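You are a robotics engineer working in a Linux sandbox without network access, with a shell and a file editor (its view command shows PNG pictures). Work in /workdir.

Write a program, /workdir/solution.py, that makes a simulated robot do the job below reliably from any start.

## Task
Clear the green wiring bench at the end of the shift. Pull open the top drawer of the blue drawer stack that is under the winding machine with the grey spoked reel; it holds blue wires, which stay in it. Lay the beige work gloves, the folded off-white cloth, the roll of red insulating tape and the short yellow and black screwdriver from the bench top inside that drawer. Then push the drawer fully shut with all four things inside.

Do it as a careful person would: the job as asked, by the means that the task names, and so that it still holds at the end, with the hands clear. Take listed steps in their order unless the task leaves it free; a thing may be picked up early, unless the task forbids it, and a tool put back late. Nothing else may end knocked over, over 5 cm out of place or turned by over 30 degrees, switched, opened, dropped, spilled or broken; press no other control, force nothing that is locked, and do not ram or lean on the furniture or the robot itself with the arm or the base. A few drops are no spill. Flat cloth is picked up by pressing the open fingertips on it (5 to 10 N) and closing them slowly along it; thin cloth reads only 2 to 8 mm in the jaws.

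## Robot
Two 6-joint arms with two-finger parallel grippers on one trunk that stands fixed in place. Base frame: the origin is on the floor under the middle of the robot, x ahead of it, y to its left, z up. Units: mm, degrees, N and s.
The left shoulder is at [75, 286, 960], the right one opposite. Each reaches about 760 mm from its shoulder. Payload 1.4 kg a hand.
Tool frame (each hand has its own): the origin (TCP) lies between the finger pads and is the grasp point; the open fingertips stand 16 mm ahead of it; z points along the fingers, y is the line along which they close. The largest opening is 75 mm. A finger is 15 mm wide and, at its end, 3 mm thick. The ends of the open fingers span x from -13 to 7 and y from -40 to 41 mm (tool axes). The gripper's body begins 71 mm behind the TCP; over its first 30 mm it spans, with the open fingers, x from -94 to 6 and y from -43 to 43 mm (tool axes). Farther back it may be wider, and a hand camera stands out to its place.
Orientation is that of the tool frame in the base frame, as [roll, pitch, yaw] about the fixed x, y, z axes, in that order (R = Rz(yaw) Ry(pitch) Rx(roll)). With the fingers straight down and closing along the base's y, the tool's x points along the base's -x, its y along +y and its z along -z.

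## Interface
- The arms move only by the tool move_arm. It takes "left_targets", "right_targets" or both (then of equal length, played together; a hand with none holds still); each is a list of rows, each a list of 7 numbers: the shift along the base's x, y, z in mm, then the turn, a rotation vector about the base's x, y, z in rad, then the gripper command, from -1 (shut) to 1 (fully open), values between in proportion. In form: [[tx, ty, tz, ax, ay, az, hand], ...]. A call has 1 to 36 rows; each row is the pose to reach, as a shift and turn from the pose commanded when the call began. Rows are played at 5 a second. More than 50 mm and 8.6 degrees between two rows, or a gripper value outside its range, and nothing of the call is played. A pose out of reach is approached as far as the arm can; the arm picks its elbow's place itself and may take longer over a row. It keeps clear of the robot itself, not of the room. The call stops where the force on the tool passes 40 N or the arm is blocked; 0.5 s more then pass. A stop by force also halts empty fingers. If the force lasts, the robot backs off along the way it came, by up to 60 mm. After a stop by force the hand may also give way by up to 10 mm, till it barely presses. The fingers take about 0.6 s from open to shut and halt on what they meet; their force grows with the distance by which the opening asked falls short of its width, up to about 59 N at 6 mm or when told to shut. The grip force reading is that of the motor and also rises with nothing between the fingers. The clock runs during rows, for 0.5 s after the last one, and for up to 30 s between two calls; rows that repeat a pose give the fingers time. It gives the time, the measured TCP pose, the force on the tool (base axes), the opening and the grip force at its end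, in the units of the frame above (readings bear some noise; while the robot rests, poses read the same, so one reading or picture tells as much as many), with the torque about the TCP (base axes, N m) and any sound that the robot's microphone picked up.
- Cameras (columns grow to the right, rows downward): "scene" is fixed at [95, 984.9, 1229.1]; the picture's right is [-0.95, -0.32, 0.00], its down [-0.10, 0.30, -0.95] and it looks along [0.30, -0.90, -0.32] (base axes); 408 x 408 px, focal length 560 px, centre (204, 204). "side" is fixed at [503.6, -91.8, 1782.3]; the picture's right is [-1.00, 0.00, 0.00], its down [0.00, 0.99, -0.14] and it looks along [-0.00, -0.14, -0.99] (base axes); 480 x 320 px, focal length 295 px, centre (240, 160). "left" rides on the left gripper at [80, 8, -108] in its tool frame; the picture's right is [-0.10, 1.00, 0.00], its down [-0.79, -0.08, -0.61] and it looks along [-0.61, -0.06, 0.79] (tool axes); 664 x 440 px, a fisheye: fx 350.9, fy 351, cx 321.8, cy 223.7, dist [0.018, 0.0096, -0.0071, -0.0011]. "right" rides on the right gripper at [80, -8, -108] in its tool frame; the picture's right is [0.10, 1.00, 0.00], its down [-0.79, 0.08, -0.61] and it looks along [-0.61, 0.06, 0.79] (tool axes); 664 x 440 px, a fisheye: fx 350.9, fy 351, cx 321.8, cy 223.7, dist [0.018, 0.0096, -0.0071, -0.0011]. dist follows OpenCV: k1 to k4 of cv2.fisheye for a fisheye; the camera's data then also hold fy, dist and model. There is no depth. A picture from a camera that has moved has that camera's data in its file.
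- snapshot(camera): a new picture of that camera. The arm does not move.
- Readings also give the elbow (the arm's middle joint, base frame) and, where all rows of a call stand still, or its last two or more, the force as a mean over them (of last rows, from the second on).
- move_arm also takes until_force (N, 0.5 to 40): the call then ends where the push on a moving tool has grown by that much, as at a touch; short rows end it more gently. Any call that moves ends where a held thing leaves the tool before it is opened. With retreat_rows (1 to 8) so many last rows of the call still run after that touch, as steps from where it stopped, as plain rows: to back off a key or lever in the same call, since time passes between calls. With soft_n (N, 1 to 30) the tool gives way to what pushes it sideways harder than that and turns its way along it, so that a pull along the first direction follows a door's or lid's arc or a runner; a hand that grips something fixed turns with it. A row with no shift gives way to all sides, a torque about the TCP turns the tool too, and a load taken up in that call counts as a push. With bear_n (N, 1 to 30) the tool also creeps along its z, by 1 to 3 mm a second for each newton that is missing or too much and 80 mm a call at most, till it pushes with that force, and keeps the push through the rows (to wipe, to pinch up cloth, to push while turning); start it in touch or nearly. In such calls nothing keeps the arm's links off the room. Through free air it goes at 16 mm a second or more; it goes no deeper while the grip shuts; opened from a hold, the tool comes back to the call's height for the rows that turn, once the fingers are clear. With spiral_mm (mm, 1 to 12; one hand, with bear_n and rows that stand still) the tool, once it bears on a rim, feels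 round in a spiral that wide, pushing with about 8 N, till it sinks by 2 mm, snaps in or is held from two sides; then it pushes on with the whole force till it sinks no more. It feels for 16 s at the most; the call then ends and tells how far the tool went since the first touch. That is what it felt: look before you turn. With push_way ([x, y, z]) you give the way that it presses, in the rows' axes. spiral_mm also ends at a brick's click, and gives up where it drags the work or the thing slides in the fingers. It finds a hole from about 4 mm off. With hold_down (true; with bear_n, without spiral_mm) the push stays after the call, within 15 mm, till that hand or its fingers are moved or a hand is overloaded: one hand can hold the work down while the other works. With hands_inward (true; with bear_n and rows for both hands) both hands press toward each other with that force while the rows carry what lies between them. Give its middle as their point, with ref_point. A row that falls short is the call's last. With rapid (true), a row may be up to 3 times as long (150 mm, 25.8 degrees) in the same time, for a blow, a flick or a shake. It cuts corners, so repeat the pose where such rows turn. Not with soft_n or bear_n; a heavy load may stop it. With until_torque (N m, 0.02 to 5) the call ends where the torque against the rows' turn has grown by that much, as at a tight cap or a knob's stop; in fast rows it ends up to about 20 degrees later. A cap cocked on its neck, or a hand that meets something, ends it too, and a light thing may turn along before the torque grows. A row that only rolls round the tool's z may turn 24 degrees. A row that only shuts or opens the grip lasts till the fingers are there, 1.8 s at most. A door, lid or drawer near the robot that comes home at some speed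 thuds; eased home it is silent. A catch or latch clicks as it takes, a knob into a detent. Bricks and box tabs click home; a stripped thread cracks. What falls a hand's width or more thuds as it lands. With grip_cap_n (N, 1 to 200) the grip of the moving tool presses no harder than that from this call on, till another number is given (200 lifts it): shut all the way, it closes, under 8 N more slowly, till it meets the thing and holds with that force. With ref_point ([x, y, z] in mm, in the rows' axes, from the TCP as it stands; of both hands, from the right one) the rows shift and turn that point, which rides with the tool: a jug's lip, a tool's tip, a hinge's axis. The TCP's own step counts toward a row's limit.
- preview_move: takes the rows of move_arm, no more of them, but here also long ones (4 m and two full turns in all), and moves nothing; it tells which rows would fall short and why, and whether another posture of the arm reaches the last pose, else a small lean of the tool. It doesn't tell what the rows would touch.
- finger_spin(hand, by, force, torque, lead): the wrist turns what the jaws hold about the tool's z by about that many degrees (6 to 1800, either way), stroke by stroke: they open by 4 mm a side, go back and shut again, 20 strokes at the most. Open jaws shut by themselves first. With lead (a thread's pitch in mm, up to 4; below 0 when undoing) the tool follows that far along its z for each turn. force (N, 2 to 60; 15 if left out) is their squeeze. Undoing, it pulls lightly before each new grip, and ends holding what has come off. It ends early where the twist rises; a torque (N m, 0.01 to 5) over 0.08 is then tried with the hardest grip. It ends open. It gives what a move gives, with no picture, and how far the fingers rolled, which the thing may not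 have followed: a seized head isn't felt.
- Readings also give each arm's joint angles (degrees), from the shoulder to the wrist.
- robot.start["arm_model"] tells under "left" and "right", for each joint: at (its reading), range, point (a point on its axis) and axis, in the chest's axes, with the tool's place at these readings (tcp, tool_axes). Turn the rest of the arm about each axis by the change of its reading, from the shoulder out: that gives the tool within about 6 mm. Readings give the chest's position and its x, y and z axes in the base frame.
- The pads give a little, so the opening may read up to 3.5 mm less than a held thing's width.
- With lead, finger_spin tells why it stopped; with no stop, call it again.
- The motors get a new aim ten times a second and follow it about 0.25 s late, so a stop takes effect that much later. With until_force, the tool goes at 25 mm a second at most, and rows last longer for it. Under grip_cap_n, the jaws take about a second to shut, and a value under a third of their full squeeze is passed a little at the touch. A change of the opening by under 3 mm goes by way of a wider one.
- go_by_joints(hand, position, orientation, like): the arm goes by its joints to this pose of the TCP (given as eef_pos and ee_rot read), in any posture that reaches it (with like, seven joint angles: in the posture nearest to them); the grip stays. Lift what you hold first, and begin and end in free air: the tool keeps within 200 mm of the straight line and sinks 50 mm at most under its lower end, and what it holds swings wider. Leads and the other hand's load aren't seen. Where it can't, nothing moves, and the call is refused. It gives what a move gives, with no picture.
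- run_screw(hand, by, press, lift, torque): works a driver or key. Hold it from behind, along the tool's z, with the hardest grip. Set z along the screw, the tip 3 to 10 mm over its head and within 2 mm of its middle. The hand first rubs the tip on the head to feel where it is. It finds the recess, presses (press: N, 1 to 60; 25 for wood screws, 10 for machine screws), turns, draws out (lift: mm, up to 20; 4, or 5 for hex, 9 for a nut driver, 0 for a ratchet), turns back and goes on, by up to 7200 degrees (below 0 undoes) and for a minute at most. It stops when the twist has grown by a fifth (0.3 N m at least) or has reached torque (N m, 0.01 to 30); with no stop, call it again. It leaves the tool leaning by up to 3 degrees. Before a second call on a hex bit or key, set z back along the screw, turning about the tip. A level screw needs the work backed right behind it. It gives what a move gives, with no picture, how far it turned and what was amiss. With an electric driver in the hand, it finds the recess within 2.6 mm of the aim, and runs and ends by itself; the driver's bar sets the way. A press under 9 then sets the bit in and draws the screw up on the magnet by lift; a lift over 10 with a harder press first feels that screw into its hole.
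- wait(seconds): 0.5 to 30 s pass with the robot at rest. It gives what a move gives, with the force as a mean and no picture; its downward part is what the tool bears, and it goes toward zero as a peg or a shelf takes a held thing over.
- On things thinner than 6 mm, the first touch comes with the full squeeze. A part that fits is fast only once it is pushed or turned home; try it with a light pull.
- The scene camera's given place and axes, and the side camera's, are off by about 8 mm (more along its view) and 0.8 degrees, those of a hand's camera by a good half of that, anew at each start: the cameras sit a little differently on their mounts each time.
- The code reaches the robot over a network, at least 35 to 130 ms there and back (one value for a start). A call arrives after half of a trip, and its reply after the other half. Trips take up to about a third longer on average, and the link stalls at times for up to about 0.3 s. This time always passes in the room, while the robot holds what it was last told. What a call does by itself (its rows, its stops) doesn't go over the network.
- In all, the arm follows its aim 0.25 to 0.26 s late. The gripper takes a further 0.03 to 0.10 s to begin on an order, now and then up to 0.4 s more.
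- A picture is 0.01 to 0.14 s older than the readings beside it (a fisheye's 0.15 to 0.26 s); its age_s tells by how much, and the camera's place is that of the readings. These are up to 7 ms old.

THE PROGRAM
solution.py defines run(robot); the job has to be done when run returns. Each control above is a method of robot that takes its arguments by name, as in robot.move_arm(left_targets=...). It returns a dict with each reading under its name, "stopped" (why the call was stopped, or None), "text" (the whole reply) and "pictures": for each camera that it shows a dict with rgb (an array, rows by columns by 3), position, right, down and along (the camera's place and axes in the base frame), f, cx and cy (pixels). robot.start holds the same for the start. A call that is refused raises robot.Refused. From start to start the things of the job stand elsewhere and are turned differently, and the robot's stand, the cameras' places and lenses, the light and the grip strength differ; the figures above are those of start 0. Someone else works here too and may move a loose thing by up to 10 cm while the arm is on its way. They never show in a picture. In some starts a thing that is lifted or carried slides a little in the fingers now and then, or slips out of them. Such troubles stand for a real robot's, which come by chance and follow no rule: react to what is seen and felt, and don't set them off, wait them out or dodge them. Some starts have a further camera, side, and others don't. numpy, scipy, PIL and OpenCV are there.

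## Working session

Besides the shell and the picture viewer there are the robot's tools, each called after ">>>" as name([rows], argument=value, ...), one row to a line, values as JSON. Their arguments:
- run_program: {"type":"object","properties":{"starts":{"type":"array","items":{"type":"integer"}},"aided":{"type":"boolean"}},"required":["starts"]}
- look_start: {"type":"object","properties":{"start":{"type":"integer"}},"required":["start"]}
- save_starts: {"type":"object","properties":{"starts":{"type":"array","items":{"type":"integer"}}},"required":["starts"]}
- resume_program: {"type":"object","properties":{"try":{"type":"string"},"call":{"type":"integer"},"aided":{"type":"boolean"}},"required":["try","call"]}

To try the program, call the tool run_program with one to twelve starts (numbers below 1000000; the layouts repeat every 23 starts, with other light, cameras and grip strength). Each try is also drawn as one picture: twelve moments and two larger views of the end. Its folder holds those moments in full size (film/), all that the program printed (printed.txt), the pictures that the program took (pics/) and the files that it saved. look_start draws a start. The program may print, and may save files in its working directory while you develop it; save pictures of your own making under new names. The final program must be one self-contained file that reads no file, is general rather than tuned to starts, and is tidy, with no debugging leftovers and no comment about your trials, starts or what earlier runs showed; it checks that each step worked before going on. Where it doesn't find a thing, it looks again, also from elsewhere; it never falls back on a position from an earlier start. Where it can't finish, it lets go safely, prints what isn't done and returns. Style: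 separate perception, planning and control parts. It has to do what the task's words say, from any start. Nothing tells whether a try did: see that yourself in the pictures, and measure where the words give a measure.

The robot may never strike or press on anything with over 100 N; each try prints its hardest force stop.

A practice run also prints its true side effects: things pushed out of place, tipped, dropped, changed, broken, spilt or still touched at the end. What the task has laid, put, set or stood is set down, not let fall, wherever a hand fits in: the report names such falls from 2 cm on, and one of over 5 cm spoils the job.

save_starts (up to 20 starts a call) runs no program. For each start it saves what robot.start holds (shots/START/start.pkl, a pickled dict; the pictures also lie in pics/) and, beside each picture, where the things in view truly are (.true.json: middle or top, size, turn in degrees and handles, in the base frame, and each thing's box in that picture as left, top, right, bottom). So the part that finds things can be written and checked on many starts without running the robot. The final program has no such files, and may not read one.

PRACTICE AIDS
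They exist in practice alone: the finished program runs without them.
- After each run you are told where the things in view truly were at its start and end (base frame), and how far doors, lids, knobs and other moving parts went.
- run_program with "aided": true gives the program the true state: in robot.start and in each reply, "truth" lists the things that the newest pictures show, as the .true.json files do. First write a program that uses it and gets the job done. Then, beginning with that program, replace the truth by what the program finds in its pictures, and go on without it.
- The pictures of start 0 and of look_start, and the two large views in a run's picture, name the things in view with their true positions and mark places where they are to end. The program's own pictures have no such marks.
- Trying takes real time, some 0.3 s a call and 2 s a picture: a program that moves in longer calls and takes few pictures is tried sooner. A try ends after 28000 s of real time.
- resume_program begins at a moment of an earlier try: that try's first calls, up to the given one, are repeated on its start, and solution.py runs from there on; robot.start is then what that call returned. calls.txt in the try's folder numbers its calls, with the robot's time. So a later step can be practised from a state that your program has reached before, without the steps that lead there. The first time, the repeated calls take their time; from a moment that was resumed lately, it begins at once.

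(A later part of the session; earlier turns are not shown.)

View /workdir/v/a.png

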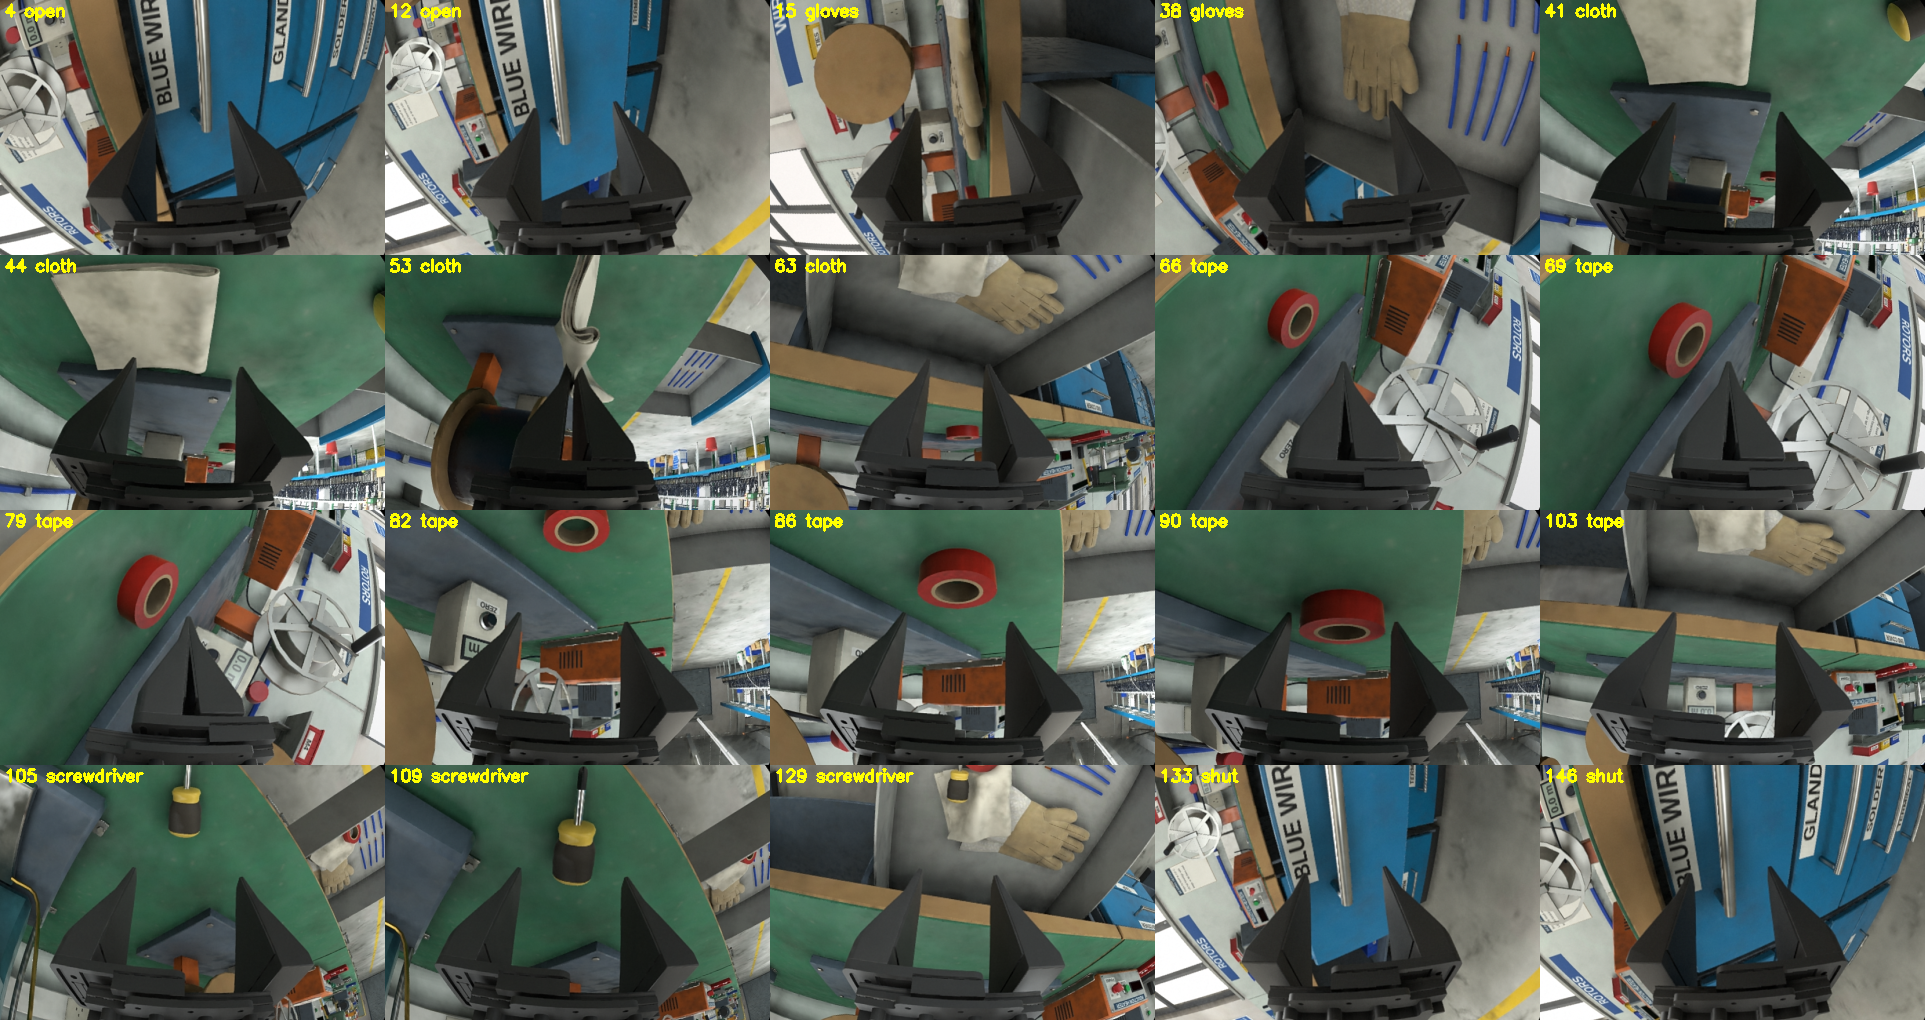

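```bash
cd /workdir && ls -la . src && cat mk.sh && cat src/a_head.py src/a2_model.py src/b0_thing.py
```

```text
.:
total 180
drwxr-xr-x  9 agent agent  4096 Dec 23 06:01 .
drwxr-xr-x 22 root  root   4096 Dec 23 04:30 ..
-rw-r--r--  1 agent agent  2322 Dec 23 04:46 cam.py
-rw-r--r--  1 agent agent  1130 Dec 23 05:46 dv.py
-rw-r--r--  1 agent agent  1099 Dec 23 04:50 e1.py
-rw-r--r--  1 agent agent  1828 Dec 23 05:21 e2.py
-rw-r--r--  1 agent agent  1013 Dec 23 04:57 e3.py
-rw-r--r--  1 agent agent   802 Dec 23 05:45 e4.py
-rw-r--r--  1 agent agent  2065 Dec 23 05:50 fake.py
-rw-r--r--  1 agent agent  1421 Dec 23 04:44 kin.py
-rw-r--r--  1 agent agent   140 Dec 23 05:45 mk.sh
-rw-r--r--  1 agent agent   689 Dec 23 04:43 mont.py
-rw-r--r--  1 agent agent  1149 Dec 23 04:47 ov.py
drwxr-xr-x  2 agent agent  4096 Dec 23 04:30 pics
-rw-r--r--  1 agent agent    87 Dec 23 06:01 pr.sh
drwxr-xr-x 11 agent agent  4096 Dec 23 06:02 runs
drwxr-xr-x 42 agent agent  4096 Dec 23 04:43 shots
-rw-r--r--  1 agent agent 45929 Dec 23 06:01 solution.py
drwxr-xr-x  2 agent agent  4096 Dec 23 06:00 src
drwxr-xr-x  2 agent agent  4096 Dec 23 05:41 src_old1
drwxr-xr-x  3 agent agent  4096 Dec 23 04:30 start0
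-rw-r--r--  1 agent agent   308 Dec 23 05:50 sub.py
-rw-r--r--  1 agent agent  1041 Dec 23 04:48 t1.py
-rw-r--r--  1 agent agent  1628 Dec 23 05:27 t2.py
-rw-r--r--  1 agent agent  1589 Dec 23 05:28 t3.py
-rw-r--r--  1 agent agent   481 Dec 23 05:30 t4.py
-rw-r--r--  1 agent agent   579 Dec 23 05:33 t5.py
-rw-r--r--  1 agent agent  1281 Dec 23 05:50 t6.py
-rw-r--r--  1 agent agent   787 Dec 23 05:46 t7.py
-rw-r--r--  1 agent agent  1155 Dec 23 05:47 t8.py
-rw-r--r--  1 agent agent   326 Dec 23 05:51 t9.py
-rw-r--r--  1 agent agent  1031 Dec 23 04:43 tab.py
drwxr-xr-x  2 agent agent  4096 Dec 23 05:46 v
-rw-r--r--  1 agent agent   481 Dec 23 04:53 vw.py

src:
total 88
drwxr-xr-x 2 agent agent  4096 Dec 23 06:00 .
drwxr-xr-x 9 agent agent  4096 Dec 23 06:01 ..
-rw-r--r-- 1 agent agent  2091 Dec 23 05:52 a2_model.py
-rw-r--r-- 1 agent agent  3602 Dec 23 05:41 a_head.py
-rw-r--r-- 1 agent agent   528 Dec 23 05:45 b0_thing.py
-rw-r--r-- 1 agent agent  4470 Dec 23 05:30 b1_picture.py
-rw-r--r-- 1 agent agent  9897 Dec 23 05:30 b2_bench.py
-rw-r--r-- 1 agent agent  9788 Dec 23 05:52 c2_moves.py
-rw-r--r-- 1 agent agent 10118 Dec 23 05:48 c_plan.py
-rw-r--r-- 1 agent agent  5159 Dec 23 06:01 d_control.py
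-rw-r--r-- 1 agent agent 10879 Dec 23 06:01 e_job.py
-rw-r--r-- 1 agent agent  2962 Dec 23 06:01 x_dev.py
cat src/a_head.py src/a2_model.py src/b0_thing.py src/c_plan.py src/c2_moves.py src/d_control.py src/e_job.py src/x_dev.py $1 > solution.py
"""Clear the wiring bench: open the drawer, lay four things in it, push it shut.

Parts: geometry helpers, perception, planning, control, and the job itself.
Units are mm, degrees in the constants and radians inside.

The bench frame has its origin on the floor under the middle of the shut
drawer's handle, x along the bench (to the left for one who faces it), y out of
the bench along the drawer's runners and z up.
"""
import itertools
from dataclasses import dataclass, replace

import cv2
import numpy as np
from scipy import ndimage, optimize
from scipy.spatial.transform import Rotation

# =============================================================================
# Geometry helpers
# =============================================================================

ALONG, OUT, UP = np.eye(3)


class Failure(Exception):
    """A step of the job cannot be done."""


def unit(v):
    v = np.asarray(v, float)
    return v / np.maximum(np.linalg.norm(v, axis=-1, keepdims=True), 1e-12)


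def turn(vector):
    """Rotation matrix of a rotation vector."""
    return Rotation.from_rotvec(vector).as_matrix()


def turn_vector(matrix):
    return Rotation.from_matrix(matrix).as_rotvec()


def heading(angle):
    """Level unit vector(s) at an angle from the x axis."""
    angle = np.asarray(angle, float)
    return np.stack([np.cos(angle), np.sin(angle), np.zeros_like(angle)], -1)


def bearing(vector):
    return np.arctan2(vector[..., 1], vector[..., 0])


def wrap(angle):
    return (angle + np.pi) % (2 * np.pi) - np.pi


@dataclass
class Pose:
    """A frame: its origin p and its axes, the columns of R."""
    p: np.ndarray
    R: np.ndarray

    def out(self, points):
        return np.asarray(points, float) @ self.R.T + self.p

    def into(self, points):
        return (np.asarray(points, float) - self.p) @ self.R

    def __matmul__(self, other):
        return Pose(self.out(other.p), self.R @ other.R)

    def inverse(self):
        return Pose(-self.p @ self.R, self.R.T)

    def shifted(self, shift):
        return Pose(self.p + shift, self.R)

    def toward(self, other, part):
        swing = turn_vector(other.R @ self.R.T)
        return Pose(self.p + part * (other.p - self.p), turn(part * swing) @ self.R)

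    def gap(self, other):
        """Distance and angle to another pose."""
        return np.linalg.norm(other.p - self.p), np.linalg.norm(turn_vector(other.R @ self.R.T))


def level_pose(point, angle):
    return Pose(np.asarray(point, float), turn(angle * UP))


def tool_axes(way, closing):
    """Orientation with the fingers along one direction, closing as near as can be along another."""
    z = unit(way)
    y = unit(closing - z * np.sum(closing * z, -1, keepdims=True))
    return np.stack([np.cross(y, z), y, np.broadcast_to(z, y.shape)], -1)


def leaning(azimuth, tilt, roll=0.0):
    """Orientations with the fingers tilted from straight down toward an azimuth.

    With no roll they close along a level line, and the camera is on the lower side.
    """
    azimuth, tilt, roll = np.broadcast_arrays(azimuth, tilt, roll)
    way = heading(azimuth) * np.sin(tilt)[..., None] - UP * np.cos(tilt)[..., None]
    level = heading(azimuth + np.pi / 2)
    return tool_axes(way, level * np.cos(roll)[..., None] + np.cross(way, level) * np.sin(roll)[..., None])


def grid(*ranges):
    """All combinations of some values, as one flat array for each."""
    return [values.ravel().astype(float) for values in np.meshgrid(*ranges, indexing="ij")]


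def degrees(first, last, step):
    return np.radians(np.arange(first, last + step / 2, step))


# =============================================================================
# The work place and the robot (boxes are x, x, y, y, z, z)
# =============================================================================

TOP = 800.0                 # height of the bench top
EDGE = -20.0                # y of its front edge
HANDLE = 699.0              # height of the drawer's handle
FLOOR = 605.0               # height of the drawer's floor
INSIDE = (-200, 200, -460, -55)     # of the shut drawer
PULLS = (380, 350, 320, 300, 280)   # how far the drawer may be drawn; its runners end at 400

FURNITURE = [(-1600, 1200, -750, EDGE, 762, TOP),   # bench top
             (-235, 800, -700, -35, 0, 762),        # drawer stacks
             (-95, 95, -35, 8, 0, 545)]             # handles of the lower drawers
DRAWER = [(-230, 230, -55, -35, 595, 760), (-220, 220, -460, -35, 595, FLOOR),  # front, floor
          (-220, -200, -460, -35, 595, 737), (200, 220, -460, -35, 595, 737)]   # sides
MACHINES = [(-345, 222, -440, -200, TOP, 820),      # winder: plate
            (-90, 0, -355, -255, 820, 965),         # winder: counter
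            (95, 165, -280, -185, 1040, 1110),      # winder: crank
            (-785, -575, -440, -140, TOP, 840),     # crimper: plate
            (-745, -615, -440, -320, 840, 1140),    # crimper: column
            (-745, -615, -440, -165, 940, 1140),    # crimper: head
            (-665, -595, -540, -270, 1120, 1400),   # crimper: reel
            (310, 620, -480, -130, TOP, 930)]       # heater on the next bench
REELS = [(-228, 1000, 112, -385, -245), (125, 1000, 108, -385, -265)]   # x, z, radius, y, y

TRUNK = [(-90, 162, -438, 438, 785, 853), (-70, 70, -70, 70, 0, 785),   # in the base frame
         (-85, -20, -32, 32, 850, 2000)]
HANG = 115.0                # how far the cloth hangs below the TCP
FULL_OPENING = 75.0
TIP = np.array([-3.0, 0.0, 16.0])       # the middle of the fingers' ends, in the tool frame
NO_LOAD = np.zeros((0, 4))
JOINT_WEIGHTS = np.array([500.0, 450.0, 400.0, 260.0, 200.0, 140.0])    # mm of travel for a radian


@dataclass
class Thing:
    """A loose thing as seen: its middle (of the screwdriver: the handle's), its long axis, its rim."""
    middle: np.ndarray
    axis: np.ndarray
    outline: np.ndarray

    @property
    def pose(self):
        return level_pose(self.middle, bearing(self.axis))

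    @property
    def box(self):
        low, high = self.outline.min(0), self.outline.max(0)
        ground = TOP if self.middle[2] > TOP else FLOOR
        return low[0], high[0], low[1], high[1], ground, 2 * self.middle[2] - ground
```

```bash
cd /workdir && cat src/b1_picture.py src/b2_bench.py && cat dv.py t4.py
```

```text
# =============================================================================
# Perception: pictures
# =============================================================================

def ramp(value, zero, one):
    return np.clip((value - zero) / (one - zero), 0, 1)


def sample(image, pixels, outside=0.0):
    """Values of an image at pixels (column, row) of any array shape."""
    flat = np.nan_to_num(pixels.reshape(-1, 2), nan=-9.0)
    values = ndimage.map_coordinates(image, flat.T[::-1], order=1, cval=outside)
    return values.reshape(pixels.shape[:-1])


class Picture:
    """A picture with its lens, its place in the base frame and its colour maps.

    The place starts as the given one; align() corrects it. For a hand's camera,
    tool is the tool's pose as read when the picture was taken.
    """

    def __init__(self, data, tool=None):
        axes = Rotation.from_matrix(np.array([data["right"], data["down"], data["along"]]).T)
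        self.given = Pose(np.array(data["position"], float), axes.as_matrix())
        self.pose = self.given
        self.tool = tool
        self.error = np.zeros(6)
        self.focal = np.array([data["f"], data.get("fy", data["f"])])
        self.middle = np.array([data["cx"], data["cy"]]) - 0.5
        self.bend = np.r_[np.array(data["dist"])[::-1], 1.0] if "dist" in data else None
        self.rgb = np.asarray(data["rgb"])
        self.maps = self.colour_maps()

    def colour_maps(self):
        """How much each pixel looks like each material, from 0 to 1."""
        rgb = cv2.GaussianBlur(self.rgb.astype(np.float32), (0, 0), 0.8) + 4
        x, y = np.log(rgb[..., 0] / rgb[..., 1]), np.log(rgb[..., 2] / rgb[..., 1])
        cast = np.array([0.0, -0.04])
        for reach in (0.16, 0.1, 0.07):
            grey = (np.hypot(x - cast[0], y - cast[1]) < reach) & (rgb[..., 1] > 25) & (rgb.max(-1) < 245)
            if grey.sum() > 500:
                cast = np.array([np.median(x[grey]), np.median(y[grey])])
        x, y = x - cast[0], y - cast[1] - 0.04
        self.light = rgb[..., 1]
        return {
            "green": ramp(x, -0.14, -0.30) * ramp(y, -0.02, -0.14),
            "blue": ramp(x, -0.25, -0.50) * ramp(y, 0.06, 0.16),
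            "wood": ramp(x - y, 0.22, 0.48) * ramp(x, -0.05, 0.05) * ramp(x, 0.55, 0.40) * ramp(y, -0.85, -0.65),
            "beige": ramp(x - y, 0.18, 0.28) * ramp(x, -0.08, 0.0) * ramp(x, 0.40, 0.28) * ramp(y, -0.70, -0.55),
            "red": ramp(x, 0.45, 0.75) * ramp(y, -0.50, -0.30),
            "yellow": ramp(y, -0.50, -0.75) * ramp(x, -0.20, -0.05) * ramp(x, 0.36, 0.26),
        }

    def placed(self, error):
        """The camera's pose after a turn about the TCP (or itself) and a shift."""
        pivot = self.given.p if self.tool is None else self.tool.p
        swing = turn(error[:3])
        return Pose(pivot + swing @ (self.given.p - pivot) + error[3:], swing @ self.given.R)

    def project(self, points, pose=None):
        """Pixels of points in the base frame; nan for those behind the lens."""
        seen = (pose or self.pose).into(points)
        if self.bend is None:
            plane = seen[..., :2] / np.where(seen[..., 2:] > 1, seen[..., 2:], np.nan)
        else:
            radius = np.linalg.norm(seen[..., :2], axis=-1, keepdims=True) + 1e-9
            angle = np.arctan2(radius, seen[..., 2:])
            angle = np.where(angle < 1.3, angle, np.nan)
            plane = seen[..., :2] / radius * angle * np.polyval(self.bend, angle ** 2)
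        return plane * self.focal + self.middle

    def rays(self, pixels):
        plane = (np.asarray(pixels, float) - self.middle) / self.focal
        if self.bend is None:
            return unit(np.concatenate([plane, np.ones_like(plane[..., :1])], -1)) @ self.pose.R.T
        radius = np.linalg.norm(plane, axis=-1, keepdims=True) + 1e-12
        angle = radius
        for _ in range(8):
            angle = radius / np.polyval(self.bend, angle ** 2)
        return np.concatenate([plane / radius * np.sin(angle), np.cos(angle)], -1) @ self.pose.R.T

    def on_level(self, pixels, height):
        """Where the rays through pixels meet a level plane."""
        rays = self.rays(pixels)
        return self.pose.p + rays * (height - self.pose.p[2]) / np.minimum(rays[..., 2:], -1e-3)

    def shows(self, pixels, border=2):
        height, width = self.light.shape
        return np.all((pixels >= border) & (pixels < np.array([width, height]) - 1 - border), -1)


# =============================================================================
# Perception: the bench, from the edges of its fixed parts
# =============================================================================

DIM = dict(edge=-20.0, under=762.0, front=-38.0, half=230.0, top=752.0, pitch=165.0, lab_half=70.0, lab_top=748.0,
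           lab_low=718.0, p_right=-345.0, p_left=222.0, p_front=-200.0, p_back=-440.0, p_top=820.0,
           c_left=-578.0, c_right=-785.0, c_front=-140.0, c_back=-440.0, c_top=838.0, s_x=-228.0, s_y=-252.0, s_z=1000.0, s_r=110.0)


def fixed_edges(drawn):
    """Points on the borders between materials, in the bench frame.

    Each comes with the normal of the face that it borders, the way out of that
    face, the step to the edge that shows instead from the outer side, and the
    material that is inside (or, with a sign of -1, outside).
    """
    D = DIM
    X, Y, Z = np.eye(3)
    edges = []

    def line(a, b, face, out, material, sign=1, step=(0, 0, 0), spacing=12):
        count = int(np.linalg.norm(np.subtract(b, a)) / spacing) + 1 if not COUNTS.get('fix') else COUNTS['list'][len(lines)]
        lines.append(count)
        for part in (np.arange(count) + 0.5) / count:
            edges.append((np.add(a, part * np.subtract(b, a)), face, out, step, material, sign))
    lines = []
    line((-900, D['edge'], 800), (240, D['edge'], 800), Z, Y, "green")
    line((-900, D['edge'], D['under']), (240, D['edge'], D['under']), Y, -Z, "wood", spacing=24)
    for left, right, back, front, top in ((D['p_left'], D['p_right'], D['p_back'], D['p_front'], D['p_top']),
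                                          (D['c_left'], D['c_right'], D['c_back'], D['c_front'], D['c_top'])):
        foot = (0, 0, 800 - top)
        line((left, front, top), (right, front, top), Z, Y, "green", -1, foot)
        line((left, front, top), (left, back + 100, top), Z, X, "green", -1, foot, 8)
        line((right, front, top), (right, back + 100, top), Z, -X, "green", -1, foot, 8)
    for level in range(1 if drawn else 4):
        y, drop = D['front'] + drawn, level * D['pitch']
        for side in (-1, 1):
            x = side * D['half']
            line((x, y, D['top'] - drop - 10), (x, y, D['top'] - drop - 150), Y, side * X, "blue", 1, (0, -18, 0))
            x = side * D['lab_half']
            line((x, y, D['lab_top'] - drop - 4), (x, y, D['lab_low'] - drop + 4), Y, side * X, "blue", -1, spacing=6)
        for z, out in ((D['lab_top'], Z), (D['lab_low'], -Z)):
            line((-64, y, z - drop), (64, y, z - drop), Y, out, "blue", -1)
    for angle in np.arange(0, 2 * np.pi, 0.15):
        out = np.cos(angle) * X + np.sin(angle) * Z
        edges.append(((D['s_x'], D['s_y'], D['s_z']) + D['s_r'] * out, Y, out, (0, 0, 0), "wood", 1))
    COUNTS['list'] = lines
    return [np.array(column) for column in zip(*edges)]
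COUNTS = {}

def guess_bench(pictures):
    """The bench's pose to a few centimetres, by trying all against patches of colour."""
    def patch(xs, ys, zs, material, sign):
        return np.array(list(itertools.product(xs, ys, zs)), float), material, sign

    along = np.arange(-800, 250, 100)
    patches = [patch(along, [-50, -110], [800], "green", 1), patch(along, [10, 50], [800], "green", -1),
               patch([-300, -200, -100, 0, 100, 190, -620, -720], [-225], [820], "green", -1),
               patch([-400, -470, -540], [-190, -420], [800], "green", 1),
               patch([-190, -120, 120, 190], [-38], [700, 600, 500], "blue", 1),
               patch([-270, -350, -450], [-38], [700, 600, 500], "blue", -1),
               patch([-290, -228, -166], [-252], [940, 1000, 1060], "wood", 1)]
    maps = [{name: cv2.GaussianBlur(picture.maps[name], (0, 0), 2 if picture.tool is None else 8)
             for name in ("green", "blue", "wood")} for picture in pictures]

    def scores(places):
        total = np.zeros(len(places))
        cos, sin = np.cos(places[:, 2:]), np.sin(places[:, 2:])
        for points, material, sign in patches:
            x, y, z = points.T
            world = np.stack([places[:, :1] + cos * x - sin * y, places[:, 1:2] + sin * x + cos * y, z + 0 * cos], -1)
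            for picture, colours in zip(pictures, maps):
                seen = sample(colours[material], picture.project(world), 0.0)
                total += sign * seen.sum(1) * (1.0 if picture.tool is None else 0.5)
        return total

    places = np.array(list(itertools.product(np.arange(100, 900, 50), np.arange(-700, 701, 50),
                                             np.radians(np.arange(-20, 201, 7.5)))))
    in_front = np.sin(places[:, 2]) * places[:, 0] - np.cos(places[:, 2]) * places[:, 1]
    places = places[(in_front > 200) & (np.hypot(places[:, 0], places[:, 1]) < 950)]
    around = np.array(list(itertools.product((-1, 0, 1), repeat=3)))
    for keep, scale in ((40, 0.5), (10, 0.25), (4, 0.12), (1, 0.0)):
        places = places[np.argsort(-scores(places))[:keep]]
        places = np.unique((places[:, None] + around * scale * np.array([50, 50, 0.13])).reshape(-1, 3), axis=0)
    return level_pose([*places[0, :2], 0], places[0, 2])


def edge_responses(picture, bench, edges, reach):
    """The edge points in view, their normals in the picture, and how much
    like the expected border the picture looks at each offset along these."""
    points, faces, outs, steps, materials, signs = edges
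    view = bench.into(picture.pose.p) - points
    points = points + steps * (np.sum(view * outs, 1) > 0)[:, None]
    world = bench.out(points)
    pixels = picture.project(world)
    along = unit(picture.project(bench.out(points + np.cross(faces, outs))) - pixels)
    normals = np.stack([along[:, 1], -along[:, 0]], 1)
    normals *= np.sign(np.sum((picture.project(bench.out(points + outs)) - pixels) * normals, 1))[:, None]
    keep = np.flatnonzero(picture.shows(pixels) & (np.sum(unit(view) * faces, 1) > 0.08))
    offsets = np.arange(-reach - 3, reach + 3.1)
    profiles = np.zeros((len(keep), len(offsets)))
    for material in set(materials[keep]):
        mine = materials[keep] == material
        spots = pixels[keep[mine], None] + offsets[:, None] * normals[keep[mine], None]
        profiles[mine] = sample(picture.maps[material], spots, np.nan) * signs[keep[mine], None]
    kernel = np.array([0.25, 0.35, 0.4, 0, -0.4, -0.35, -0.25])
    responses = np.nan_to_num(ndimage.correlate1d(profiles, kernel, axis=1)[:, 3:-3]).clip(0)
    return points[keep], pixels[keep], normals[keep], responses, keep


def nudged(bench, change):
    return level_pose(bench.p + [*change[:2], 0], bearing(bench.R[:, 0]) + change[2])


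def edge_jacobian(picture, bench, points, pixels, normals):
    """How the edge points move along their normals with the bench's pose and the camera's error."""
    steps = np.array([0.5, 0.5, 1e-3, 1e-3, 1e-3, 1e-3, 0.5, 0.5, 0.5])
    moved = [picture.project(nudged(bench, step[:3]).out(points), picture.placed(picture.error + step[3:]))
             for step in np.diag(steps)]
    return np.nan_to_num(np.sum((np.array(moved) - pixels) * normals, -1).T / steps)


def align(pictures, bench, drawn=0.0, bench_known=True):
    """Correct the cameras' poses, and the bench's, until the fixed edges fit the pictures.

    Returns the bench's pose. Each picture gets the number of edge points that fit.
    """
    edges = fixed_edges(drawn)
    for picture in pictures:
        points, pixels, normals, responses, _ = edge_responses(picture, bench, edges, 70)
        turns = np.radians(np.array(list(itertools.product(np.arange(-8, 8.1, 1.0), repeat=3))))
        turns *= 1.0 if picture.tool is not None else 0.5
        shifts = turns @ edge_jacobian(picture, bench, points, pixels, normals)[:, 3:6].T
        blurred = ndimage.gaussian_filter1d(responses, 4.0 if picture.tool is not None else 2.5, axis=1)
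        votes = blurred[np.arange(len(points)), np.clip(np.rint(shifts).astype(int) + 70, 0, 140)].sum(1)
        best = np.argmax(votes * np.exp(-np.sum(turns ** 2, 1) / 0.08))
        picture.error = picture.error + np.r_[turns[best], 0, 0, 0]
        picture.pose = picture.placed(picture.error)
    for reach in (16, 12, 9, 6, 4, 3, 3):
        size = 3 + 6 * len(pictures)
        normal, pull = np.zeros((size, size)), np.zeros(size)
        normal[:3, :3] = np.diag(np.array([100.0, 100.0, 0.3]) ** -2) * (1e12 if bench_known else 1)
        for index, picture in enumerate(pictures):
            points, pixels, normals, responses, keep = edge_responses(picture, bench, edges, reach)
            offsets = np.arange(-reach, reach + 1)
            peak = np.argmax(responses * np.exp(-0.5 * (offsets / reach) ** 2), 1)
            near = responses ** 2 * (np.abs(offsets - offsets[peak, None]) <= 2)
            misses = near @ offsets / (near.sum(1) + 1e-9)
            strong = responses[np.arange(len(peak)), peak] > 0.4
            weights = strong / (1 + (2.5 * misses / reach) ** 2) ** 2 / 2.5 ** 2
            picture.fit = int(np.sum(strong & (np.abs(misses) < 1.5)))
            picture.dbg = keep, pixels + misses[:, None] * normals, normals, weights, pixels
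            jacobian = edge_jacobian(picture, bench, points, pixels, normals)
            mine = np.r_[0:3, 3 + 6 * index:9 + 6 * index]
            normal[np.ix_(mine, mine)] += jacobian.T @ (jacobian * weights[:, None])
            pull[mine] += jacobian.T @ (weights * misses)
            spread = np.repeat([0.015, 9.0] if picture.tool is None else [0.05, 5.0], 3)
            normal[mine[3:], mine[3:]] += spread ** -2
            pull[mine[3:]] -= picture.error * spread ** -2
        change = np.linalg.solve(normal, pull)
        bench = nudged(bench, change[:3])
        for picture, own in zip(pictures, change[3:].reshape(-1, 6)):
            picture.error = picture.error + own
            picture.pose = picture.placed(picture.error)
    return bench


import glob,os
for f in ['a_head','a2_model','b0_thing','b1_picture','b2_bench','b3_things','c_plan']:
    if os.path.exists(f'/workdir/src/{f}.py'): exec(open(f'/workdir/src/{f}.py').read())
import pickle,time,json
from tab import truth
from mont import mont
np.set_printoptions(precision=1,suppress=True,linewidth=180)
def load(s): return pickle.load(open(f'/workdir/shots/{s}/start.pkl','rb'))
def tb(D):
    a=unit(D['axis']); h=np.array(D['handles'][0])-a*D['now']; h[2]=0
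    return Pose(h,np.array([[a[1],-a[0],0],a,UP]).T)
def tbench(s): return tb(truth(s%23)['blue wire drawer'])
def tool(d,h): return Pose(np.array(d[h+'_eef_pos']),Rotation.from_euler('xyz',d[h+'_ee_rot'],degrees=True).as_matrix()) if h in('left','right') else None
def pics(s):
    d=load(s); return {n:Picture(p,tool(d,n)) for n,p in d['pictures'].items()}
def dbg(p):
    im=p.rgb[...,::-1].copy()
    k,m,n,w,px=p.dbg
    for q,ww in zip(px,w): cv2.circle(im,tuple(np.rint(q).astype(int)),1,(0,255,255) if ww>0.05 else (0,0,255),-1)
    return im
def benerr(b,t): return np.r_[t.into(b.p)[:2],np.degrees(wrap(bearing(b.R[:,0])-bearing(t.R[:,0])))]
from dv import *
ims=[]
for s in range(40):
    P=pics(s); t=tbench(s); t0=time.time()
    use=[P[n] for n in ('scene','left','right')]
    g=guess_bench(use); t1=time.time()
    b=align(use,g,bench_known=False)
    print(s,benerr(g,t),benerr(b,t),[p.fit for p in use],np.degrees(P['left'].error[:3]),P['left'].error[3:],np.degrees(P['right'].error[:3]),P['right'].error[3:],'%.1f %.1f'%(t1-t0,time.time()-t1))
    if s in (0,2,8): ims+=[dbg(p) for p in use]
mont(ims,3,'v/a.png')
```

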